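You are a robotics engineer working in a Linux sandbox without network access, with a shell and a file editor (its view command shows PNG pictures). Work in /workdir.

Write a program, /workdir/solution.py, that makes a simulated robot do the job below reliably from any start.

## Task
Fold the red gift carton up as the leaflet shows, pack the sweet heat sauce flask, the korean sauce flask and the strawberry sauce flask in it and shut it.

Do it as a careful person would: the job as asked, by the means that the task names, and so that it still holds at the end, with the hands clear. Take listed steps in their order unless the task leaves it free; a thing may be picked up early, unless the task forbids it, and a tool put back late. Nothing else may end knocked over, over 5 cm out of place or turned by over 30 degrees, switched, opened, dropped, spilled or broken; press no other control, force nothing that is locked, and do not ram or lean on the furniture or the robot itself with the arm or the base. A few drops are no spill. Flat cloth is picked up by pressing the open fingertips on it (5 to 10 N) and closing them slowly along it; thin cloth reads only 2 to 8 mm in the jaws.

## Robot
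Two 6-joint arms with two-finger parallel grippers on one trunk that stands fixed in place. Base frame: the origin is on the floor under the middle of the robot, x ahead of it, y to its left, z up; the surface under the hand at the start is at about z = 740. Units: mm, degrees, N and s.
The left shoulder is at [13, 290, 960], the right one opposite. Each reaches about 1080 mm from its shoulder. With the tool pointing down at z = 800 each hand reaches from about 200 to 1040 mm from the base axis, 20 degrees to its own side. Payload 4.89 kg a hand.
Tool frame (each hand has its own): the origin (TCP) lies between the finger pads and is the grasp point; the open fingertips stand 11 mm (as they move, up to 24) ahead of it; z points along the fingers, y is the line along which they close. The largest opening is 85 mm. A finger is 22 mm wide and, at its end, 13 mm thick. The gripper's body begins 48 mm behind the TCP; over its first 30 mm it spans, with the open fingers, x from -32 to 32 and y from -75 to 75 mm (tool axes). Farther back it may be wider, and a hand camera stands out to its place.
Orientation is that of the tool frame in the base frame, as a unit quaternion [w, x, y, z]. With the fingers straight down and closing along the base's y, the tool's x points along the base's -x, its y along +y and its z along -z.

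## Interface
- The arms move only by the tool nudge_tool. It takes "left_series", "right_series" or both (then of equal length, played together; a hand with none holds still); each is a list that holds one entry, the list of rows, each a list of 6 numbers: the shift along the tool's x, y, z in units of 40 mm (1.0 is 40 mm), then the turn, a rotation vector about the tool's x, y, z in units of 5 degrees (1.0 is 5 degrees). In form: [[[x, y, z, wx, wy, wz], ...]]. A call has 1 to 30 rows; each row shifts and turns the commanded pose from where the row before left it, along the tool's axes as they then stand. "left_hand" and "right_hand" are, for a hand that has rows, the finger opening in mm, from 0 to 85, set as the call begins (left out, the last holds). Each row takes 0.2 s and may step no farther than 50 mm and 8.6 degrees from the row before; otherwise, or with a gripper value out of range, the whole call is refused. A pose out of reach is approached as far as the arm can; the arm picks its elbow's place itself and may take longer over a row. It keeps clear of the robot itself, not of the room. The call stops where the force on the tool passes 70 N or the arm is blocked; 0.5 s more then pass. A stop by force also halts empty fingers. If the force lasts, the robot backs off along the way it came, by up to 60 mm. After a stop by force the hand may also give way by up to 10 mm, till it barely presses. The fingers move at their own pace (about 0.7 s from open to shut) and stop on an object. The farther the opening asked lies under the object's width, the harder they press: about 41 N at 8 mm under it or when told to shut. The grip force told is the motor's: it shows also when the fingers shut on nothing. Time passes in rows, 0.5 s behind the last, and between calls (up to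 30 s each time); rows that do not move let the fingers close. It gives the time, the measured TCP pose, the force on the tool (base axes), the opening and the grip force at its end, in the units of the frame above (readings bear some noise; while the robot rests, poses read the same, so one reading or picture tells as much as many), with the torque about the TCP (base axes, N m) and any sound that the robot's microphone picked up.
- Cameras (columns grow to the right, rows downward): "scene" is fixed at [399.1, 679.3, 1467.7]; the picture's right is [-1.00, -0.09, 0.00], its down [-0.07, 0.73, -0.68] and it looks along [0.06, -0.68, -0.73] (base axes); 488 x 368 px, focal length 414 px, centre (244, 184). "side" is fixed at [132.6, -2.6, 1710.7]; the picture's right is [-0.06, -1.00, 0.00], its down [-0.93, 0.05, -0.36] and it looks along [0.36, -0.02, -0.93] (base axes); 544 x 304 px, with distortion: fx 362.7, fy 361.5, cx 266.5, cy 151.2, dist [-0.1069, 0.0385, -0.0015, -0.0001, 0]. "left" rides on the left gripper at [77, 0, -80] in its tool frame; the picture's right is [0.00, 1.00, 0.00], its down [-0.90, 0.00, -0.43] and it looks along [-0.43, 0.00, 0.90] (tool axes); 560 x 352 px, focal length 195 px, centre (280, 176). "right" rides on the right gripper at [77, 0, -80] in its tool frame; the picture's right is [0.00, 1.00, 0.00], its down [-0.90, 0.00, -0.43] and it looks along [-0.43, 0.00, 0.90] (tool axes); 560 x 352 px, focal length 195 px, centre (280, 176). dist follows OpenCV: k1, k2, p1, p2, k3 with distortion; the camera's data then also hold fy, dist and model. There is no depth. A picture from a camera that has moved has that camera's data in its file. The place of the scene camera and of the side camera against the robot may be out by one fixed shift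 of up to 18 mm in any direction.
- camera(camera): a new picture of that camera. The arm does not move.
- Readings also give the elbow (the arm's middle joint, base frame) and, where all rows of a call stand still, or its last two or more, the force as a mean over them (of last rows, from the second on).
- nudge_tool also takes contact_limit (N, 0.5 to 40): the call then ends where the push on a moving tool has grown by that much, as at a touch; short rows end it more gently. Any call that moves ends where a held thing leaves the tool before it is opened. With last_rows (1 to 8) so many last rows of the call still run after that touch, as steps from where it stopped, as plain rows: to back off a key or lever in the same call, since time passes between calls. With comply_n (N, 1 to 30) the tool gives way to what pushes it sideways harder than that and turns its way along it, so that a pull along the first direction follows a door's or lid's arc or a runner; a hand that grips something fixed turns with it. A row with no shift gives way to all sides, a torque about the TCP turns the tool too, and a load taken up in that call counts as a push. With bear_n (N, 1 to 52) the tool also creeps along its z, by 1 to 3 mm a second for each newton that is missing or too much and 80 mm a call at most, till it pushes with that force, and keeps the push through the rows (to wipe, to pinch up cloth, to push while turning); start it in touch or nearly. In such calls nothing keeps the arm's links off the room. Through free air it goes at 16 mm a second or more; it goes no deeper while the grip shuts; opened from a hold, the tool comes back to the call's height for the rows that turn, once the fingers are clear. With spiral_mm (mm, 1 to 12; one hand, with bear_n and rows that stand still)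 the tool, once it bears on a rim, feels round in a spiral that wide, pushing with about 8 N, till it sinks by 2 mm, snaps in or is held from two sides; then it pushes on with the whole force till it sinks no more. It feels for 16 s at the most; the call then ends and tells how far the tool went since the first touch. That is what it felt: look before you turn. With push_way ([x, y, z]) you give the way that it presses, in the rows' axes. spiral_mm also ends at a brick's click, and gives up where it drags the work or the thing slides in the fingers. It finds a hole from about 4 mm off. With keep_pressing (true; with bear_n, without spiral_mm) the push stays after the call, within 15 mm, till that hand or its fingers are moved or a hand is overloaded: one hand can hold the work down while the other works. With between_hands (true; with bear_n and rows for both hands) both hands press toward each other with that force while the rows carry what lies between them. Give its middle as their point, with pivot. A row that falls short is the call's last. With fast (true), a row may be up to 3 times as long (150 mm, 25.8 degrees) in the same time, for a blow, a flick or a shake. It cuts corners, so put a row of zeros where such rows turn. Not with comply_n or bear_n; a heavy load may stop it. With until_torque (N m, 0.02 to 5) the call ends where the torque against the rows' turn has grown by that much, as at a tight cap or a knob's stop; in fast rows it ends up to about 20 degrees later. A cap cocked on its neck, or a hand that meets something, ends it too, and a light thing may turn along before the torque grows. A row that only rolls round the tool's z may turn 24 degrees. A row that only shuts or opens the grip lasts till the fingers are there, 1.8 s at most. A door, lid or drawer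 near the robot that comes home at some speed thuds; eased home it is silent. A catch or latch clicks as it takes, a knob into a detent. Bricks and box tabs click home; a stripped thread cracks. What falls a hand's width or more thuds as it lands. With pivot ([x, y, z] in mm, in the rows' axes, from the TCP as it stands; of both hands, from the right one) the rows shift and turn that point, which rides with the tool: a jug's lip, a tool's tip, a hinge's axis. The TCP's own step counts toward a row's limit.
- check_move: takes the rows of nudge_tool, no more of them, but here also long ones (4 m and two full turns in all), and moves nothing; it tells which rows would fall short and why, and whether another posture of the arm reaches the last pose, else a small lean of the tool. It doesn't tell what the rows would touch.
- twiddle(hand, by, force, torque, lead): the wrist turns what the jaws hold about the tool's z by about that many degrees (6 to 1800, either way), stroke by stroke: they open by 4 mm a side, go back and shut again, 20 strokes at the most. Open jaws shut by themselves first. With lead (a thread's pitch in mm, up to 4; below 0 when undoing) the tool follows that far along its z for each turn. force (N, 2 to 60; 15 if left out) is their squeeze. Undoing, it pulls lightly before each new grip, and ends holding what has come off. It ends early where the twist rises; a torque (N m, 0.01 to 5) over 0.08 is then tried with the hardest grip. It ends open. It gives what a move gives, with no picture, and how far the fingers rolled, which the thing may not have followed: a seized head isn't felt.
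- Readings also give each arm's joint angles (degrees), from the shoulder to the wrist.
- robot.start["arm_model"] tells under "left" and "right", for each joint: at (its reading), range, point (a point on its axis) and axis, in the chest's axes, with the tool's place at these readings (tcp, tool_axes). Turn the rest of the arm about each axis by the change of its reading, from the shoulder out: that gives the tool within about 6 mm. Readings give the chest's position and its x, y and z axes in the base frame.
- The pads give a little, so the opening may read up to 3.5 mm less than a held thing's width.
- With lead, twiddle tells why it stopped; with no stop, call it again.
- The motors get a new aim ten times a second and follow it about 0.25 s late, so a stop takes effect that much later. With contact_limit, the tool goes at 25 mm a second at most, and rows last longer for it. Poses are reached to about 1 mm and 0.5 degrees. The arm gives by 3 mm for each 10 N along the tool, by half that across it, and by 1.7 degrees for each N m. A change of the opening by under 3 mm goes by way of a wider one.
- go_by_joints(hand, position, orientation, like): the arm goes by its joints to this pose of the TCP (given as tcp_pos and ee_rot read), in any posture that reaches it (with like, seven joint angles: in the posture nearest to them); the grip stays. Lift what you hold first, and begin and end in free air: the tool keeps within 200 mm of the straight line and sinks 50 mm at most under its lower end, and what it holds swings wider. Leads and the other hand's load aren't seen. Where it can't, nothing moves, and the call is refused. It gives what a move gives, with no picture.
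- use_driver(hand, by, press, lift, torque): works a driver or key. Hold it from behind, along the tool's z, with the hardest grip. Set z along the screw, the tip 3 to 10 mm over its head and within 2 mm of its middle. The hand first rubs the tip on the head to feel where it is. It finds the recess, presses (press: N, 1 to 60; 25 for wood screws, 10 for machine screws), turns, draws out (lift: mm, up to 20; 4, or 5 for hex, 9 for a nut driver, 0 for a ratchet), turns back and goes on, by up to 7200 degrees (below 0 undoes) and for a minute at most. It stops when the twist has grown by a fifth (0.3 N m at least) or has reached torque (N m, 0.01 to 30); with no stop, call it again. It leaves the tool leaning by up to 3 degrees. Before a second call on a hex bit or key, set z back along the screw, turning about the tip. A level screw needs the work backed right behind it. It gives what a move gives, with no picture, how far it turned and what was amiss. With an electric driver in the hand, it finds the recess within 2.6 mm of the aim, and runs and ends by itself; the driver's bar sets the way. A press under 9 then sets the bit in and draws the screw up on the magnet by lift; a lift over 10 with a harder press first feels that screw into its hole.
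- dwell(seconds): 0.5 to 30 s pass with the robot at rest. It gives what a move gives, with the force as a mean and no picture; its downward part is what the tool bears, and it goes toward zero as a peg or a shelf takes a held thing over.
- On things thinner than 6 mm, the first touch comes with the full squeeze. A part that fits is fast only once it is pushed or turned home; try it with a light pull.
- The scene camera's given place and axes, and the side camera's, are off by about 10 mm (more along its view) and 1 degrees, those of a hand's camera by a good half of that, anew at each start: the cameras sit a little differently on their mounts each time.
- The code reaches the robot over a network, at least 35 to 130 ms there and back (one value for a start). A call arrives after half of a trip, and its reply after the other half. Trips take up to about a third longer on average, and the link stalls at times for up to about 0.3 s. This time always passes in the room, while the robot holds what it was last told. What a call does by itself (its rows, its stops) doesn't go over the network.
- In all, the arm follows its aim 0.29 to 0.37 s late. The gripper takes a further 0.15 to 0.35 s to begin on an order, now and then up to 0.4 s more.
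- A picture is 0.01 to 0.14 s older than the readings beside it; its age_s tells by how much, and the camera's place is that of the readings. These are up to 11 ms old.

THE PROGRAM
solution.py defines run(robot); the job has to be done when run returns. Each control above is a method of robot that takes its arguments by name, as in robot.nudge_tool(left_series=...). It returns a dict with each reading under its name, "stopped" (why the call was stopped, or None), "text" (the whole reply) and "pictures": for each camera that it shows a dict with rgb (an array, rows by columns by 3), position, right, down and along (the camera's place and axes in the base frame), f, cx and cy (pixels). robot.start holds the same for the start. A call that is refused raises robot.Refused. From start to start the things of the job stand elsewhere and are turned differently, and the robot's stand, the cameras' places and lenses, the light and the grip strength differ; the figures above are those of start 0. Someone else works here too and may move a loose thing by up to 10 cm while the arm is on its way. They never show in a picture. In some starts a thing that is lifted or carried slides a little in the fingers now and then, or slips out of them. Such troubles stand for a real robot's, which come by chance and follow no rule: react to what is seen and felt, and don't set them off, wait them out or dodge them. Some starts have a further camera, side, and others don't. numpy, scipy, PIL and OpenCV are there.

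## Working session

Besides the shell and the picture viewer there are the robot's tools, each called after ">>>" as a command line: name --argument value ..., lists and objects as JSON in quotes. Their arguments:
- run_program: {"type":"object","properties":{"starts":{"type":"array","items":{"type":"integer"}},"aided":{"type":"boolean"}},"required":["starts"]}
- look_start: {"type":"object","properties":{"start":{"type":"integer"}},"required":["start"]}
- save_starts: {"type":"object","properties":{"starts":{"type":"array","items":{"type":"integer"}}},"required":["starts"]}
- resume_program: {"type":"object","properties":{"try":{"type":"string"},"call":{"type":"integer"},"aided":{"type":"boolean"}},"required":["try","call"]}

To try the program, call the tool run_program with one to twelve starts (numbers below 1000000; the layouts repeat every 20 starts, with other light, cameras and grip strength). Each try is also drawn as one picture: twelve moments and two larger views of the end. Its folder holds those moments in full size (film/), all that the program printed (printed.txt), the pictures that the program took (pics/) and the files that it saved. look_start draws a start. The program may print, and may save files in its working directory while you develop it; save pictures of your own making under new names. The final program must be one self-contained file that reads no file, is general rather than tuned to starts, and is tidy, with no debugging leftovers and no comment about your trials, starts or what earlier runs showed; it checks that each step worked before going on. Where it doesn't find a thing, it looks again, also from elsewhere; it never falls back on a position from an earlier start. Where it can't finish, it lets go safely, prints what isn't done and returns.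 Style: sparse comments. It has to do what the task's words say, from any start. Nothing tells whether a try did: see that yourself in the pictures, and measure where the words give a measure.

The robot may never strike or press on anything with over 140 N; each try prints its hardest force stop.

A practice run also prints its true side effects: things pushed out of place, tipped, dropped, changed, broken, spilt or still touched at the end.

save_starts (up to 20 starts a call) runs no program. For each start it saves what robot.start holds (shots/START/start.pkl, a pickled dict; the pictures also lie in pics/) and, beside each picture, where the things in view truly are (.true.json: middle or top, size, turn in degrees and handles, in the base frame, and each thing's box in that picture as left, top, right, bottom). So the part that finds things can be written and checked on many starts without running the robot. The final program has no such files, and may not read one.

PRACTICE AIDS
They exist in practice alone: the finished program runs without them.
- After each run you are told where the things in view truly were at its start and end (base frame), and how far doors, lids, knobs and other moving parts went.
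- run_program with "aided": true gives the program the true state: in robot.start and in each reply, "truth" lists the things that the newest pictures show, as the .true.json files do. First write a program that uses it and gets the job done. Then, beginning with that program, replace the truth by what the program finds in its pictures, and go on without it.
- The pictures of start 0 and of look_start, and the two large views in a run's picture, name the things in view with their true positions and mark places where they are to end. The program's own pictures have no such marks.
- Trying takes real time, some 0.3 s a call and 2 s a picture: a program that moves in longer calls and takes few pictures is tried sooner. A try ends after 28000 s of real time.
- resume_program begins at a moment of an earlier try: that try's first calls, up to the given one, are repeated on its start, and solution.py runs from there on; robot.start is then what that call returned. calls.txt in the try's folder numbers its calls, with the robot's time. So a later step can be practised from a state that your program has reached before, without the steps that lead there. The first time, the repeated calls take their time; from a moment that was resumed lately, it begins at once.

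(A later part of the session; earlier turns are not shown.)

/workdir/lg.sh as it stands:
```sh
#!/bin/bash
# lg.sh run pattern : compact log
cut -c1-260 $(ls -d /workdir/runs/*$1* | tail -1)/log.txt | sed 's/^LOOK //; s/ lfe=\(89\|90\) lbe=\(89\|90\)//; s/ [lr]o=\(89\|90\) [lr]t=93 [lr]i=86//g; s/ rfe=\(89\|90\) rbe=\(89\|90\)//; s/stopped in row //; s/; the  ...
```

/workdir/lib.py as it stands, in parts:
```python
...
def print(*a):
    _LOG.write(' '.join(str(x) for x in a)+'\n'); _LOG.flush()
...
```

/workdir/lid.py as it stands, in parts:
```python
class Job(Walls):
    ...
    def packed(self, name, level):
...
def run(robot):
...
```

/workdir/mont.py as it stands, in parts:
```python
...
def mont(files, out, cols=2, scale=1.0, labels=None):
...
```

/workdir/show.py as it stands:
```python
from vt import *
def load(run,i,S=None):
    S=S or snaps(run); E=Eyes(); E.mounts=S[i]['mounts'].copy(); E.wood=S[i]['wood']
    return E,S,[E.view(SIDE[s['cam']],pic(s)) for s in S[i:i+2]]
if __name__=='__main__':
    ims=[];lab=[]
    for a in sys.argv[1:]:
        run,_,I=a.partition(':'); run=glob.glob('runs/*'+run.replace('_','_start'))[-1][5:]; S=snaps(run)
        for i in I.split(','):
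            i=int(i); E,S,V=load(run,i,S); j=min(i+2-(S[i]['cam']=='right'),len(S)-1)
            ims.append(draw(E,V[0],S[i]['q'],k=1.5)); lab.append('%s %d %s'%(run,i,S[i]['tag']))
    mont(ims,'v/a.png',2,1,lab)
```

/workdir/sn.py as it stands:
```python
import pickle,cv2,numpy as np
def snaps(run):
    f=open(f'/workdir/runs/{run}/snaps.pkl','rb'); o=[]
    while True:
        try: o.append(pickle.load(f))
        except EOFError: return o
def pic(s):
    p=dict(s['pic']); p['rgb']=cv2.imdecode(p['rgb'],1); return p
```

```bash
cd /workdir; for s in 341 344 352 359; do echo == $s; ./lg.sh 052_start$s | sed -n '/EXP sabotage/,$p' | grep -vE "inspect:.*travel|shut:127[0-9] go r" | sed 's/ other.*//; s/ l[fb]e=[0-9]*//g; s/ [lr][wtio]=[0-9()]*//g' | cut -c1-150; done
```

```text
== 341
EXP sabotage back wall=91.1 lid=81.9 tuck flap=55.5 front wall=None [533.0, 237.0, 741.0] -89.0
 shut:1416 go l [-10.6 15.8 177.3] F [-0.3 0.2 -0.4] g 0.2
 lift:665 go r [87.7 -18.3 81. ] F [-0.4 -0.6 0.5] g 0.0
inspect:1294 p111 t708 0.88 [532.4 236.1 -89.1] moved 2 err [0.8 -0.6] -1.1 | fr=86 ba=91 fl=56
INSPECT False 132.6
 hold_rim:1224 approach r [89.1 -14.6 92.3] F [0.1 0.5 1. ] g 0.0
hold_rim:1224 p113 t716 0.88 [532.5 236.7 -89.1] moved 1 err [0.3 -0.5] -1.1 | fr=86 ba=91 fl=56
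 hold_rim:1225 hold_down r [89.8 -15.6 74.3] F [1. 0.1 -0.3] g 0.0
 hold_rim:1225 hold_down r [88.4 -14.7 70.4] F [4.2 -3.1 10.3] g 0.0
 hold_rim:1225 hold_down r [88.4 -14.6 70.2] F [6.3 -3.5 19.5] g 0.0
 hold_rim:1225 hold_down r [88.3 -14.6 70.1] F [5.2 -3.1 23. ] g 0.0
 hold_rim:1225 hold_down r [88.2 -14.5 70.1] F [1.3 -1.9 24.9] g 0.0
 reopen:1267 approach l [-12.6 -119.6 119.2] F [0.4 0.4 0.6] g 0.2
reopen:1267 p115 t725 0.84 [533.8 237.2 -89. ] moved 1 err [-0.2 0.8] -1.0 | fr=84 ba=91 fl=56
 reopen:1268 go l [-8.3 -67. 189.9] F [0.2 1. 0. ] g 0.2
 shut:1280 approach l [-7.9 57.4 214.5] F [0.5 -0.4 1.4] g 56.2
shut:1280 p117 t733 0.86 [532.6 238.9 -89.2] moved 2 err [-1.9 -0.4] -1.2 | fr=86 ba=79(84)-8(-35) fl=55(61)
 shut:1281 go l [-9.8 -4.7 120. ] F [0.7 -1.3 4.8] g 57.0
 shut:1285 go r [89.8 -13.5 70.1] F [6. -5. 17.1] g 0.0
 shut:1285 go r [90. -13.4 70.1] F [3.9 -1.2 22.5] g 0.0
 shut:1285 go r [90. -13.4 70.2] F [3.7 -1.6 24.7] g 0.0
 shut:1285 go l [-9.6 -7.8 188.9] F [0.7 -0.6 0.6] g 56.3
 lift:665 go r [89.8 -15. 80. ] F [0.5 0.2 -0.6] g 0.0
inspect:1294 p119 t753 0.68 [533.8 238.6 -89.2] moved 1 err [-0.6 -0.2] -0.2 | fr=86 ba=84 fl=88(63)
 hold_rim:1224 approach r [87.3 -14.9 92.4] F [0.9 0.2 -1.1] g 0.0
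hold_rim:1224 p121 t761 0.67 [533.8 238.1 -89.4] moved 1 err [-0.1 -0.2] -0.4 | fr=86 ba=84-5) fl=88(63)
 hold_rim:1225 hold_down r [87.4 -15.7 72.3] F [-0. -0.1 0.2] g 0.0
 hold_rim:1225 hold_down r [86.1 -15.5 71.5] F [3.7 -5.2 14.2] g 0.0
 hold_rim:1225 hold_down r [86.1 -15.4 71.4] F [5.2 -2.9 20.6] g 0.0
 hold_rim:1225 hold_down r [86.1 -15.5 71.3] F [1.1 -0.7 25.2] g 0.0
 shut:1280 approach l [-9.3 -22.7 104.8] F [-0.4 -0.4 2.2] g 56.6
shut:1280 p123 t769 0.71 [533.7 238. -89. ] moved 1 err [-0. -0.3] -0.0 | fr=87 ba=84-8) fl=88(150)
 shut:1281 go l [-11. -28.7 86. ] F [0.7 -0.6 1.3] g 56.3
 shut:1283 go l [-11. -28.4 64. ] F [-0.6 -0.8 6.8] g 58.0
 shut:1285 go l [-10.4 -15.9 128.2] F [1. -0.3 -0.4] g 56.3
 lift:665 go r [87. -17.8 79.9] F [-0.2 0.7 0.5] g 0.0
inspect:1294 p125 t782 0.67 [534.2 238.9 -89.3] moved 1 err [-0.9 0.2] -0.3 | fr=86 ba=83 fl=88(68)
 hold_rim:1224 approach r [88.2 -16.2 91.9] F [0.6 -0.3 0.3] g 0.0
hold_rim:1224 p127 t789 0.68 [534.2 238.8 -89.3] moved 0 err [-0.8 0.2] -0.3 | fr=86 ba=84-5) fl=88(68)
 hold_rim:1225 hold_down r [86.7 -16.5 72.7] F [0.1 -0.2 -0.3] g 0.0
 hold_rim:1225 hold_down r [85.9 -16.6 71.7] F [1. -2.6 12.6] g 0.0
 hold_rim:1225 hold_down r [85.6 -16.6 71.6] F [3. -3.7 20.6] g 0.0
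 hold_rim:1225 hold_down r [85.7 -16.5 71.5] F [2.2 -2.8 25.8] g 0.0
 shut:1280 approach l [-12. -23.1 104.8] F [-0.2 -0.5 0.8] g 56.2
shut:1280 p129 t797 0.70 [534. 238.6 -89.2] moved 0 err [0.4 0.] -0.2 | fr=87 ba=84-7) fl=88(150)
 shut:1281 go l [-10.3 -27.5 86.8] F [0.4 -1.3 0.8] g 56.2
 shut:1283 go l [-10. -27.3 65.8] F [-0.1 -1.2 7.2] g 57.6
 shut:1285 go l [-9.6 -15.3 128.4] F [-0.2 -0.1 -0.2] g 55.8
 lift:665 go r [86.1 -16.3 80.7] F [0.7 -0.4 0.1] g 0.0
inspect:1294 p131 t810 0.71 [534.3 239.1 -89.2] moved 1 err [-0.1 -0.7] -0.2 | fr=87 ba=82 fl=55(72)
FAILED the lid does not stay shut
 let_go:1306 play l [-191.4 -9.6 335.4] F [-0.3 -0.3 -0.1] g 62.4
 let_go:1306 play r [192.8 -12. 335.3] F [-0.6 -0.5 -0.5] g 62.2
== 344
EXP sabotage back wall=91.1 lid=82.3 tuck flap=54.4 front wall=None [535.0, 236.0, 741.0] -87.0
 shut:1416 go l [-9.4 18.8 176.8] F [0.9 -0. 0.5] g 0.0
 lift:665 go r [87.3 -18.2 80.5] F [-0.4 -0.4 -0.3] g 0.0
inspect:1294 p111 t706 0.87 [535.1 234. -87.1] moved 2 err [2. -0. 0.] -0.1 | fr=86 ba=91 fl=55
INSPECT False 133.0
 hold_rim:1224 approach r [88. -13.4 93.1] F [0.4 0.7 0.7] g 0.0
hold_rim:1224 p113 t713 0.86 [534.8 234.9 -87.1] moved 1 err [1.1 -0.2] -0.1 | fr=86 ba=91 fl=55
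 hold_rim:1225 hold_down r [88.6 -13. 72.8] F [-0.1 -0.5 0.7] g 0.0
 hold_rim:1225 hold_down r [87.6 -13.2 70.3] F [3. -1.2 11.6] g 0.0
 hold_rim:1225 hold_down r [87.5 -13.2 70.1] F [4.4 -2.9 21.8] g 0.0
 hold_rim:1225 hold_down r [87.5 -13.1 70.1] F [2.1 0.5 23.8] g 0.0
 hold_rim:1225 hold_down r [88. -13. 70.1] F [0.8 -0.7 25.9] g 0.0
 reopen:1267 approach l [-7.4 -118.4 120.1] F [0. 0.2 0.3] g 0.0
reopen:1267 p115 t723 0.88 [536.1 235.4 -86.9] moved 2 err [0.7 1.1] 0.1 | fr=84 ba=91 fl=55
 reopen:1268 go l [-11.5 -67.7 190.7] F [0.5 -0.1 0.2] g 0.0
 shut:1280 approach l [-10.3 58.4 211.3] F [-1.1 0.1 1.3] g 56.0
shut:1280 p117 t730 0.47 [536.1 235.4 -86.9] moved 0 err [0.7 1.1] 0.1 | fr=84 ba=85-37) fl=55(64)
 shut:1281 go l [-10.1 -29.3 86.1] F [-0.3 -1. 1. ] g 56.0
 shut:1283 go l [-10.1 -28.6 65.7] F [0.1 -1. 7.2] g 57.5
 shut:1285 go l [-10.3 -17.7 129.3] F [-0.3 -1.5 -0.4] g 55.8
 lift:665 go r [88.8 -16.6 78.5] F [-0.2 0.3 -0.4] g 0.0
inspect:1294 p119 t753 0.93 [535.4 235.3 -87. ] moved 1 err [0.7 0.4] -0.0 | fr=87 ba=84-4 fl=67
 hold_rim:1224 approach r [88.6 -14.9 91. ] F [0.8 -0.2 -0.2] g 0.0
hold_rim:1224 p121 t761 0.92 [535.3 236.1 -87.2] moved 1 err [-0.1 0.3] -0.2 | fr=87 ba=84-6 fl=67
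 hold_rim:1225 hold_down r [90.4 -15.1 73. ] F [-0. -0.2 -0.3] g 0.0
 hold_rim:1225 hold_down r [88.6 -15.6 70.3] F [2.4 -2.5 10.6] g 0.0
 hold_rim:1225 hold_down r [88.4 -15.4 70.1] F [6. -5.8 21.3] g 0.0
 hold_rim:1225 hold_down r [88.5 -15.4 70.1] F [2.8 -2. 22.2] g 0.0
 hold_rim:1225 hold_down r [88.4 -15.4 70. ] F [2.8 0. 26. ] g 0.0
 shut:1280 approach l [-8.7 55.7 211.8] F [0.1 0.1 0.1] g 56.3
shut:1280 p123 t770 0.76 [536.1 237.3 -87.2] moved 1 err [-0.3 1.1] -0.2 | fr=86 ba=84-6 fl=68
 shut:1281 go l [-10.1 -29.2 87.2] F [-1.3 -0.1 2.8] g 56.3
 shut:1283 go l [-9.9 -26.3 75.4] F [-0.9 0.7 5.5] g 58.1
 shut:1285 go l [-8.8 -16.2 139.9] F [-0.2 -0.8 0.5] g 56.3
 lift:665 go r [90.2 -16.9 79.1] F [-1.2 -0.1 0.4] g 0.0
inspect:1294 p125 t793 0.92 [535.5 235.8 -86.9] moved 2 err [1.2 0.4] 0.1 | fr=87 ba=91 fl=95
 hold_rim:1224 approach r [89.2 -15.9 92.5] F [-0.2 0.1 -0.1] g 0.0
hold_rim:1224 p127 t800 0.89 [535.4 236.4 -86.9] moved 1 err [0.6 0.4] 0.1 | fr=87 ba=91 fl=96(103)
 hold_rim:1225 hold_down r [89.7 -15.5 73.7] F [-1. 0.2 -0.2] g 0.0
 hold_rim:1225 hold_down r [88. -15.3 70.5] F [0.9 -2.3 12.2] g 0.0
 hold_rim:1225 hold_down r [87.8 -15.3 70.3] F [4.1 -2.7 20.3] g 0.0
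 hold_rim:1225 hold_down r [87.8 -15.3 70.2] F [2.3 -2.3 23.7] g 0.0
 hold_rim:1225 hold_down r [87.8 -15.2 70.2] F [2.3 -2.5 26.2] g 0.0
 shut:1280 approach l [-8.8 -21.9 103.5] F [0.2 0.6 0.1] g 56.4
shut:1280 p129 t810 0.88 [535.3 237.6 -86.9] moved 1 err [-0.6 0.3] 0.1 | fr=87 ba=91 fl=96(103)
 shut:1281 go l [-11.4 -27. 85.8] F [0.3 0.5 2.1] g 56.4
 shut:1283 go l [-11.7 -24.3 75.3] F [-0.1 1.2 7.2] g 58.1
 shut:1285 go l [-12. -15.6 138.2] F [0. 0.9 0.1] g 56.4
 lift:665 go r [89.5 -16.7 78.9] F [-0.6 -0.8 0.4] g 0.0
inspect:1294 p131 t821 0.95 [535.2 236.6 -86.8] moved 1 err [0.4 0.2] 0.2 | fr=87 ba=90 fl=89
FAILED the lid does not stay shut
 let_go:1306 play l [-191.2 -9.5 334.5] F [-0.4 0. -0.3] g 62.1
 let_go:1306 play r [190.1 -11.1 335.4] F [-0.1 0.1 0.4] g 62.5
== 352
EXP sabotage back wall=91.1 lid=81.6 tuck flap=51.7 front wall=None [528.0, 237.0, 741.0] -90.0
 shut:1416 go l [-12.4 13. 178.7] F [-0.3 -0.2 1.2] g 0.0
 lift:665 go r [87.3 -18.1 80.9] F [-0.3 -0.2 -0.3] g 0.0
inspect:1294 p115 t725 0.91 [527.4 236.8 -90.9] moved 2 err [0.2 -0.6] -0.9 | fr=85 ba=91 fl=53
INSPECT False 133.2
 hold_rim:1224 approach r [86.7 -14.6 92.8] F [-0.6 0.1 0.4] g 0.0
hold_rim:1224 p117 t732 0.89 [527.9 237.2 -90.7] moved 1 err [-0.2 -0.1] -0.7 | fr=84 ba=91 fl=53
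 hold_rim:1225 hold_down r [87.7 -16.5 72.8] F [0.1 0.4 0.7] g 0.0
 hold_rim:1225 hold_down r [86.8 -16. 71.4] F [3.1 -3.6 12.1] g 0.0
 hold_rim:1225 hold_down r [86.7 -16. 71.1] F [5.1 -1.7 21.8] g 0.0
 hold_rim:1225 hold_down r [86.7 -15.9 71.1] F [5.4 -1.9 24.1] g 0.0
 hold_rim:1229 shift r [86.6 -16. 71.2] F [2.1 0.1 23.7] g 0.0
 reopen:1267 approach l [-11.2 -120.3 123.2] F [0.5 0.4 0.1] g 0.0
reopen:1267 p119 t742 0.89 [528.9 236.9 -90.7] moved 1 err [0.1 0.9] -0.7 | fr=83 ba=92 fl=52
 reopen:1268 go l [-8.2 -66.3 195. ] F [-0.1 -0.4 -0.3] g 0.0
 shut:1280 approach l [-10.3 58.7 213.5] F [1.4 -0.4 1.4] g 56.0
shut:1280 p121 t749 0.83 [528.2 238.4 -91. ] moved 2 err [-0.4 0.2] -1.0 | fr=85 ba=79(85)-11(-37) fl=55
 shut:1281 go l [-9.8 -29.4 86.3] F [0.5 -1.7 1.7] g 56.2
 shut:1283 go l [-10.3 -28.5 65.4] F [-0.3 -0.7 7.4] g 57.7
 shut:1285 go l [-10.5 -15.1 129.9] F [-0.6 -0.6 -0.7] g 56.1
 lift:665 go r [89.3 -17.4 80.8] F [0.3 -1.1 -0.6] g 0.0
inspect:1294 p123 t772 0.68 [527.8 236.6 -90.9] moved 2 err [1.4 -0.2] -0.9 | fr=85 ba=83 fl=60(71)
 hold_rim:1224 approach r [86.5 -16.5 93. ] F [0.3 0.1 0.1] g 0.0
hold_rim:1224 p125 t780 0.93 [527.7 236.9 -90.8] moved 1 err [1.1 -0.3] -0.8 | fr=85 ba=81-6) fl=65(71)
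 hold_rim:1225 hold_down r [85.7 -16.6 73.2] F [-0.2 0.3 -0.6] g 0.0
 hold_rim:1225 hold_down r [84.5 -16.2 71.7] F [1.7 -2.5 13.2] g 0.0
 hold_rim:1225 hold_down r [84.8 -16.1 71.5] F [0.7 -1.8 21.7] g 0.0
 hold_rim:1225 hold_down r [84.4 -16.1 71.5] F [1.9 -2.2 25.7] g 0.0
 shut:1280 approach l [-10.6 54.2 209.1] F [1. -0.1 0.2] g 56.5
shut:1280 p127 t788 0.89 [528.3 238.7 -91.1] moved 2 err [-0.7 0.3] -1.1 | fr=85 ba=81-5) fl=67(71)
 shut:1281 go l [-9.5 -28.6 89.1] F [-0.6 -1.1 3. ] g 56.4
 shut:1283 go l [-9.6 -26.9 75.4] F [-0.1 0.3 5.3] g 57.7
 shut:1285 go l [-8.2 -17.6 140.3] F [-0.2 -0. 0.6] g 56.2
 lift:665 go r [87.4 -17.3 81.1] F [0.7 1.3 -0.7] g 0.0
inspect:1294 p129 t811 0.91 [527.7 236.8 -90.7] moved 2 err [1.2 -0.3] -0.7 | fr=85 ba=91 fl=92
 hold_rim:1224 approach r [87.6 -13. 90.8] F [0.7 0.1 1. ] g 0.0
hold_rim:1224 p131 t818 0.93 [527.8 237.2 -90.6] moved 1 err [0.8 -0.2] -0.6 | fr=85 ba=91 fl=92(102)
 hold_rim:1225 hold_down r [87.9 -13.5 73.5] F [-0.1 0.1 -0.3] g 0.0
 hold_rim:1225 hold_down r [86.8 -13.1 70.7] F [2. -1.8 9.5] g 0.0
 hold_rim:1225 hold_down r [86.6 -13.1 70.6] F [4.7 -1.5 18.8] g 0.0
 hold_rim:1225 hold_down r [86.6 -13.1 70.5] F [3.1 2.1 23.2] g 0.0
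 hold_rim:1225 hold_down r [86.6 -13.1 70.4] F [1.2 1.9 26.2] g 0.0
 reopen:1267 approach l [-9.5 -101.2 25.2] F [-0.1 -0.4 -0.1] g 0.0
reopen:1267 p133 t828 0.87 [528.9 237.5 -91.4] moved 3 err [0.5 0.9] -1.4 | fr=84 ba=92 fl=92(102)
 reopen:1268 go l [-8.9 -70.1 151.2] F [-0.6 -0.4 -0.3] g 0.0
 shut:1280 approach l [-11.3 56.1 210.9] F [0.6 -0.2 -0.2] g 55.9
shut:1280 p135 t838 0.80 [530.7 238.8 -92.2] moved 4 err [0.3 -0.3] -0.2 | fr=87(91) ba=93 fl=55(107)
 shut:1281 go l [-10.2 -27.6 86.9] F [-1. -0.6 1.5] g 55.9
 shut:1283 go l [-10.4 -25.6 75.2] F [0.1 1.1 7.2] g 57.3
 shut:1285 go l [-10.1 -14.5 137.9] F [0.5 0.2 -0.4] g 56.0
 lift:665 go r [88.6 -15.5 79.3] F [-0.2 -0.4 0.5] g 0.0
inspect:1294 p137 t861 0.97 [529.8 237.3 -92.3] moved 2 err [1.7 -0.2] -0.3 | fr=88 ba=91 fl=89
FAILED the lid does not stay shut
 let_go:1306 play l [-193.1 -10.9 336.6] F [0.5 0.6 0.7] g 61.9
 let_go:1306 play r [190.3 -10.2 334.7] F [0.8 0.7 0.5] g 62.3
== 359
EXP sabotage back wall=91.1 lid=79.6 tuck flap=56.6 front wall=None [536.0, 235.0, 741.0] -89.0
 shut:1416 go l [-9.6 14. 177.4] F [-0.5 0.4 1. ] g 0.1
 lift:665 go r [87.4 -17.6 80.6] F [-0.3 0.4 0.5] g 0.2
inspect:1294 p111 t684 0.91 [536.5 234.1 -88.1] moved 1 err [0.9 0.5] 0.9 | fr=86 ba=91 fl=57
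INSPECT False 130.1
 hold_rim:1224 approach r [87.5 -13.4 92.5] F [-0.2 0.3 -0.3] g 0.2
hold_rim:1224 p113 t691 0.88 [536.6 234.9 -88. ] moved 1 err [0.1 0.6] 1.0 | fr=86 ba=91 fl=57
 hold_rim:1225 hold_down r [87.5 -14.6 72.2] F [-0.6 -0.2 0.9] g 0.2
 hold_rim:1225 hold_down r [86.5 -14.5 71.4] F [1.9 0.1 12.9] g 0.2
 hold_rim:1225 hold_down r [86.4 -14.3 71.2] F [4.1 -5.8 21.9] g 0.2
 hold_rim:1225 hold_down r [86.6 -14.4 71.1] F [0.8 -1.5 23.4] g 0.2
 hold_rim:1225 hold_down r [86.5 -14.3 71. ] F [1. 0.5 25.3] g 0.2
 reopen:1267 approach l [-11.2 -115.7 126. ] F [0.1 0.4 -0.1] g 0.1
reopen:1267 p115 t700 0.93 [536.8 234.4 -88.3] moved 2 err [0.6 0.7] 0.7 | fr=85 ba=91 fl=57
 reopen:1268 go l [-6.4 -68.2 189.3] F [0.3 -0. 0.8] g 0.1
 shut:1280 approach l [-11. 56. 211.2] F [0.5 -0.2 2.3] g 56.6
shut:1280 p117 t707 0.88 [537. 236.2 -88. ] moved 2 err [-1.2 1.1] 1.0 | fr=86 ba=81-9(-36) fl=55(67)
 shut:1281 go l [-9.8 -29.6 87.3] F [-0.8 -0.4 1.9] g 56.8
 shut:1283 go l [-9.9 -29. 65. ] F [-0.4 -1. 7.3] g 58.5
 shut:1285 go l [-9.9 -16.5 129.8] F [1. 1.2 -1. ] g 57.1
 lift:665 go r [89.2 -17.3 80.2] F [-0. -0.5 -0.8] g 0.2
inspect:1294 p119 t730 0.68 [537. 235.6 -87.6] moved 2 err [-0.5 1. ] 0.4 | fr=86 ba=83 fl=88(70)
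 hold_rim:1224 approach r [86.3 -15.6 91.6] F [-0. -0.2 0.8] g 0.2
hold_rim:1224 p121 t738 0.66 [536.7 235.6 -87.5] moved 0 err [-0.6 0.8] 0.5 | fr=86 ba=83-6) fl=88(70)
 hold_rim:1225 hold_down r [87.1 -16.3 74. ] F [-0.8 0.5 -1. ] g 0.2
 hold_rim:1225 hold_down r [86. -16.1 71.8] F [4. -4.9 14.9] g 0.2
 hold_rim:1225 hold_down r [85.9 -16. 71.8] F [3.2 -1.6 19.6] g 0.2
 hold_rim:1225 hold_down r [86.2 -15.9 71.7] F [0.5 -1.2 23.4] g 0.2
 hold_rim:1225 hold_down r [86.1 -15.9 71.6] F [0.8 0.2 25.7] g 0.2
 shut:1280 approach l [-9.4 -25.9 103.9] F [0.3 -1.5 1.4] g 57.1
shut:1280 p123 t747 0.73 [536.6 235.6 -87.5] moved 0 err [-0.6 0.6] 0.5 | fr=86 ba=84-5) fl=88(151)
 shut:1281 go l [-9.3 -27.4 88.2] F [0.6 -0.2 0.3] g 56.4
 shut:1283 go l [-9.1 -26.2 65.6] F [0. -0.7 6.1] g 57.9
 shut:1285 go l [-9.8 -15.5 129.3] F [-0.8 0.2 -0.7] g 56.4
 lift:665 go r [86.8 -18.2 79.2] F [-1.2 -0. 0.1] g 0.2
inspect:1294 p125 t758 0.74 [536.9 235.9 -87.3] moved 1 err [0.2 0.9] 0.7 | fr=86 ba=83 fl=53(74)
 hold_rim:1224 approach r [88.2 -15.5 90.1] F [0.3 -0.7 0.3] g 0.2
hold_rim:1224 p127 t765 0.86 [536.6 236.1 -87.4] moved 1 err [-0.1 0.6] 0.6 | fr=86 ba=81-6) fl=51(74)
 hold_rim:1225 hold_down r [88.6 -14.7 72.8] F [-0.5 0.3 -0.5] g 0.2
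 hold_rim:1225 hold_down r [87.5 -14.7 71.1] F [2.3 -0.9 11.7] g 0.2
 hold_rim:1225 hold_down r [86.1 -14. 70.9] F [2.5 -3.7 21.2] g 0.2
 hold_rim:1225 hold_down r [86.2 -14. 70.9] F [2. 0.1 23.4] g 0.2
 hold_rim:1225 hold_down r [86.3 -14. 70.8] F [0.7 -1.5 25.5] g 0.2
 shut:1280 approach l [-7.6 58.1 211.7] F [1. -0.1 -1. ] g 56.3
shut:1280 p129 t773 0.95 [537.7 238.2 -88. ] moved 3 err [-1.1 0.7] 0.0 | fr=86 ba=81-1(-5) fl=50(74)
 shut:1281 go l [-10.1 -29.1 86.3] F [-0.4 -1.2 3.6] g 56.0
 shut:1283 go l [-10.1 -25.8 75. ] F [-0.4 1. 6.2] g 57.8
 shut:1285 go l [-9.4 -16.9 138.6] F [-0.1 -0.4 -0.4] g 56.0
 lift:665 go r [90. -16. 80.7] F [-0.4 -0.4 -0.1] g 0.2
inspect:1294 p131 t797 0.92 [537. 237. -87.4] moved 3 err [-0. 0. 0.] 0.6 | fr=86 ba=91 fl=96
FAILED the lid does not stay shut
 let_go:1306 play l [-191.6 -7.6 334.8] F [0.4 -0. -0.3] g 61.4
 let_go:1306 play r [190.9 -11.7 333.8] F [0.3 0.8 -0.8] g 61.7
```

```bash
cd /workdir; for s in 344 359; do echo == $s; ./lg.sh 052_start$s | sed -n '/FLASK strawberry seek/,/raise_lid/p' | sed 's/array//g' | cut -c1-150 | head -32; done
```

```text
== 344
FLASK strawberry seek:1085 (([331. , -284.5]), 180) ([330.0, -283.0, 752.0], -179.0, 0)
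 pick:1096 travel r [505.4 -221.4 71.3] F [0.1 0.2 0.9] g 70.1
FLASK strawberry pick:1097 (([331. , -282.5]), 180) ([330.0, -283.0, 752.0], -179.0, 0)
 pick:1104 go r [508.7 -219.5 32.2] F [-0.2 0.6 0. ] g 70.1
 pick:1105 go r [505.8 -220.4 16.3] F [-0. -0.2 0.2] g 70.1
 pick:1107 grip r [505.8 -220.4 12.5] F [0.2 0. -0.1] g 55.1
 pick:1108 go r [506.3 -219.3 10. ] F [0.1 -0.1 -0.1] g 55.1
 pick:1109 grip r [506.5 -219.7 9.1] F [-0.1 0.1 0.1] g 50.1
 STOP 22 (right hand): the held thing left the tool
 stow:1124 play r [1.7 -3.9 98.5] F [-0.2 0.2 0. ] g 0.2
stow:1126 p90 t569 0.90 [533.3 234.4 -86.8] moved 7 err [0.6 0.3] 0.2 | fr=86 ba=85 li=-42
 stow:1133 go r [0.1 -2.1 108.5] F [0.2 -0.7 0.9] g 56.6
FLASK strawberry packed:1140 (([534. , 224.9]), 280) ([535.0, 59.0, 748.0], -87.0, 0)
 raise_lid:1170 approach l [-86.1 149.7 190.7] F [0.6 -0.6 0.7] g 70.9
== 359
FLASK strawberry seek:1085 (([483. , -122.1]), 97) ([483.0, -122.0, 752.0], 96.0, 0)
 pick:1096 travel r [356.5 -55.5 70.8] F [-0.4 0.9 0. ] g 70.0
FLASK strawberry pick:1097 (([482.5, -122.1]), 97) ([483.0, -122.0, 752.0], 96.0, 0)
 pick:1104 go r [353.1 -56.9 31.6] F [-0.4 -1.2 0.2] g 70.0
 pick:1105 go r [354.4 -56.5 16.2] F [-0.2 0. 0.2] g 70.0
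 pick:1107 grip r [354.4 -56.6 12.5] F [-0. -0.1 0.1] g 55.0
 pick:1108 go r [354.5 -56.5 9.6] F [0.7 -0.6 0.2] g 55.0
 pick:1109 grip r [354.4 -56.5 8.9] F [-0. -0.2 -0. ] g 50.6
 STOP 8 (right hand): the held thing left the tool
 stow:1124 play r [0.6 -5.8 97.4] F [-0.2 -0.4 -0.1] g 0.0
stow:1126 p90 t550 0.94 [536.2 233.8 -88.6] moved 6 err [0.2 1.2] 0.4 | fr=86 ba=84 li=-43 fl=4
 stow:1133 go r [0.5 -1.9 108.8] F [-0.3 -0.5 0. ] g 57.7
FLASK strawberry packed:1140 (([524. , 225.4]), 103) ([490.0, -89.0, 758.0], 96.0, 6)
 raise_lid:1170 approach l [-84.4 154.3 188.5] F [0.2 0.2 -0.1] g 70.1
```

```bash
cd /workdir
python3 - <<'EOF'
from show import *
ims=[];lab=[]
for run,I in(('052_start359',(92,117,119,120)),('052_start341',(111,112))):
    S=snaps(run)
    for i in I:
        im=np.clip(pic(S[i])['rgb'][:,:,::-1]*1.3,0,255).astype(np.uint8); ims.append(im); lab.append('%s %d %s'%(run[-3:],i,S[i]['tag']))
mont(ims,'v/a.png',2,1,lab)
EOF
```

```text
(no output)
```

View /workdir/v/a.png

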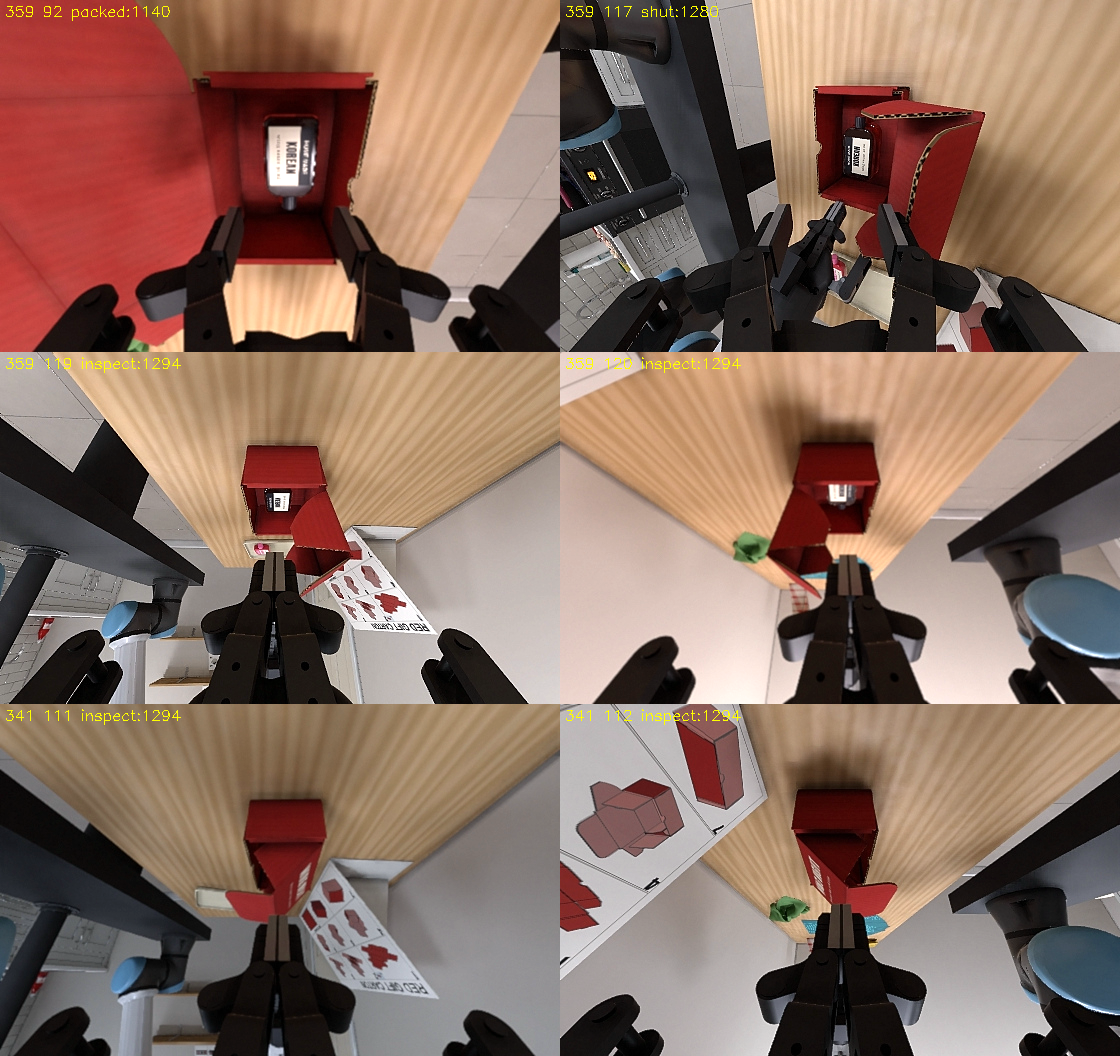

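```bash
cd /workdir; for r in runs/048_* runs/049_* runs/050_* runs/051_start322 runs/051_start328; do echo -n "${r#runs/} clicks-after-flap: $(sed -n '/^  flap/,$p' $r/log.txt | grep -c click) "; python3 - $r <<'EOF'
import sys
from sn import *
S=snaps(sys.argv[1][5:]); k=S[-1]['known']
fl=[s['known'].get('tuck flap') for s in S if s['tag'].startswith('shut')]
print({n:k.get(n) for n in('back wall','lid','tuck flap','front wall','left lid wing')}, fl[:2])
EOF
done; ls runs/050_start305 runs/052_start359; grep -n "def closing\|def shut" -A22 old/v049/lid.py 2>/dev/null | head -50
```

```text
048_start302 clicks-after-flap: 0 {'back wall': 85.1, 'lid': 91.5, 'tuck flap': 88.0, 'front wall': 85.1, 'left lid wing': 93.8} [56.4, 56.4]
048_start303 clicks-after-flap: 0 {'back wall': 84.5, 'lid': 91.5, 'tuck flap': 88.0, 'front wall': 84.5, 'left lid wing': 93.7} [57.1, 57.1]
048_start306 clicks-after-flap: 0 {'back wall': 84.9, 'lid': 91.5, 'tuck flap': 88.0, 'front wall': 84.2, 'left lid wing': 95.3} [57.2, 57.2]
048_start308 clicks-after-flap: 0 {'back wall': 83.5, 'lid': 74.1, 'tuck flap': 25.9, 'front wall': 65.7, 'left lid wing': 91.5} [57.2, 57.2]
049_start304 clicks-after-flap: 0 {'back wall': 84.7, 'lid': -43.6, 'tuck flap': 1.9, 'front wall': 86.5, 'left lid wing': 0.0} []
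049_start309 clicks-after-flap: 0 {'back wall': 84.7, 'lid': 91.5, 'tuck flap': 88.0, 'front wall': 85.5, 'left lid wing': 92.9} [57.7, 57.7]
049_start310 clicks-after-flap: 0 {'back wall': 87.9, 'lid': 91.5, 'tuck flap': 88.0, 'front wall': 85.5, 'left lid wing': 93.2} [55.3, 55.3]
049_start312 clicks-after-flap: 0 {'back wall': 84.3, 'lid': -51.7, 'tuck flap': 2.6, 'front wall': 87.0, 'left lid wing': 0.2} []
050_start305 clicks-after-flap: 0 {'back wall': 84.6, 'lid': 91.5, 'tuck flap': 88.0, 'front wall': 83.7, 'left lid wing': 94.2} [57.1, 57.1]
050_start314 clicks-after-flap: 0 {'back wall': 83.9, 'lid': 91.5, 'tuck flap': 87.9, 'front wall': 83.4, 'left lid wing': 94.6} [56.8, 56.8]
050_start315 clicks-after-flap: 0 {'back wall': 84.7, 'lid': 91.5, 'tuck flap': 88.0, 'front wall': 84.3, 'left lid wing': 95.9} [57.7, 57.7]
050_start316 clicks-after-flap: 0 {'back wall': 85.0, 'lid': 62.9, 'tuck flap': 54.6, 'front wall': 91.1, 'left lid wing': 93.4} [57.5, 57.5]
050_start318 clicks-after-flap: 0 {'back wall': 83.9, 'lid': 91.5, 'tuck flap': 88.0, 'front wall': 84.9, 'left lid wing': 94.4} [57.0, 57.0]
050_start319 clicks-after-flap: 0 {'back wall': 84.2, 'lid': -44.3, 'tuck flap': 2.6, 'front wall': 86.1, 'left lid wing': 0.1} []
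050_start324 clicks-after-flap: 0 {'back wall': 84.8, 'lid': 95.6, 'tuck flap': 83.4, 'front wall': 85.4, 'left lid wing': 94.9} [56.1, 56.1]
050_start332 clicks-after-flap: 0 {'back wall': 84.5, 'lid': 91.5, 'tuck flap': 88.0, 'front wall': 84.1, 'left lid wing': 94.6} [57.4, 57.4]
051_start322 clicks-after-flap: 0 {'back wall': 91.1, 'lid': 91.5, 'tuck flap': 88.0, 'front wall': 85.0, 'left lid wing': 94.2} [57.2, 57.2]
051_start328 clicks-after-flap: 0 {'back wall': 87.2, 'lid': 92.1, 'tuck flap': 87.4, 'front wall': 84.0, 'left lid wing': 93.7} [56.4, 56.4]
runs/050_start305:
calls.txt
film
film.png
log.txt
pics
printed.txt
snaps.pkl
solution.py

runs/052_start359:
calls.txt
film
film.png
log.txt
pics
printed.txt
snaps.pkl
solution.py
158:    def shut(self):
159-        """One finger bears on the lid and the other on the tuck flap, which it steers in behind the front wall."""
160-        gap = 56
161-
162-        def on_lid(lid, r):
163-            return vec(-10, 53, 72.5) + (99.7 - r) * wall_way(lid) + 1.5 * wall_way(lid - 90)
164-
165-        def astride(lid, flap, r):
166-            a = on_lid(lid, np.sqrt((gap - 2) ** 2 - (r * sin(flap)) ** 2) - r * cos(flap))
167-            b = on_lid(lid, 0) - 1.5 * wall_way(lid - 90) + r * wall_way(lid + flap) + 1.5 * wall_way(lid + flap - 90)
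168-            y = unit(a - b)
169-            return (a + b) / 2, np.c_[-EX, y, np.cross(y, EX)]
170-
171-        stations = (86, 80, 50), (97, 76, 50), (110, 100, 48), (122, 122, 45), (140, 121, 43), (152, 118, 42)
172-        p, M = astride(*stations[0])
173-        flat = tool(-EX, EY * tan(10))
174-        way = [(p - M[:, 2] * 45, M), (p, M)] + sweep(astride, 5, *stations)
175-        way += [(on_lid(t, 45) - flat[:, 1] * gap / 2, flat) for t in (153, 156, 160, 164, 168, 172)]
176-        self.go(R, [(vec(190, -40, 205), tool(-EY))], 0)
177-        for _ in range(3):
178-            self.hold_rim(R)
179-            self.approach({L: (*way[0], gap)}, 205)
180-            self.go(L, way[1:], step=8, astep=4, contact_limit=16)
```

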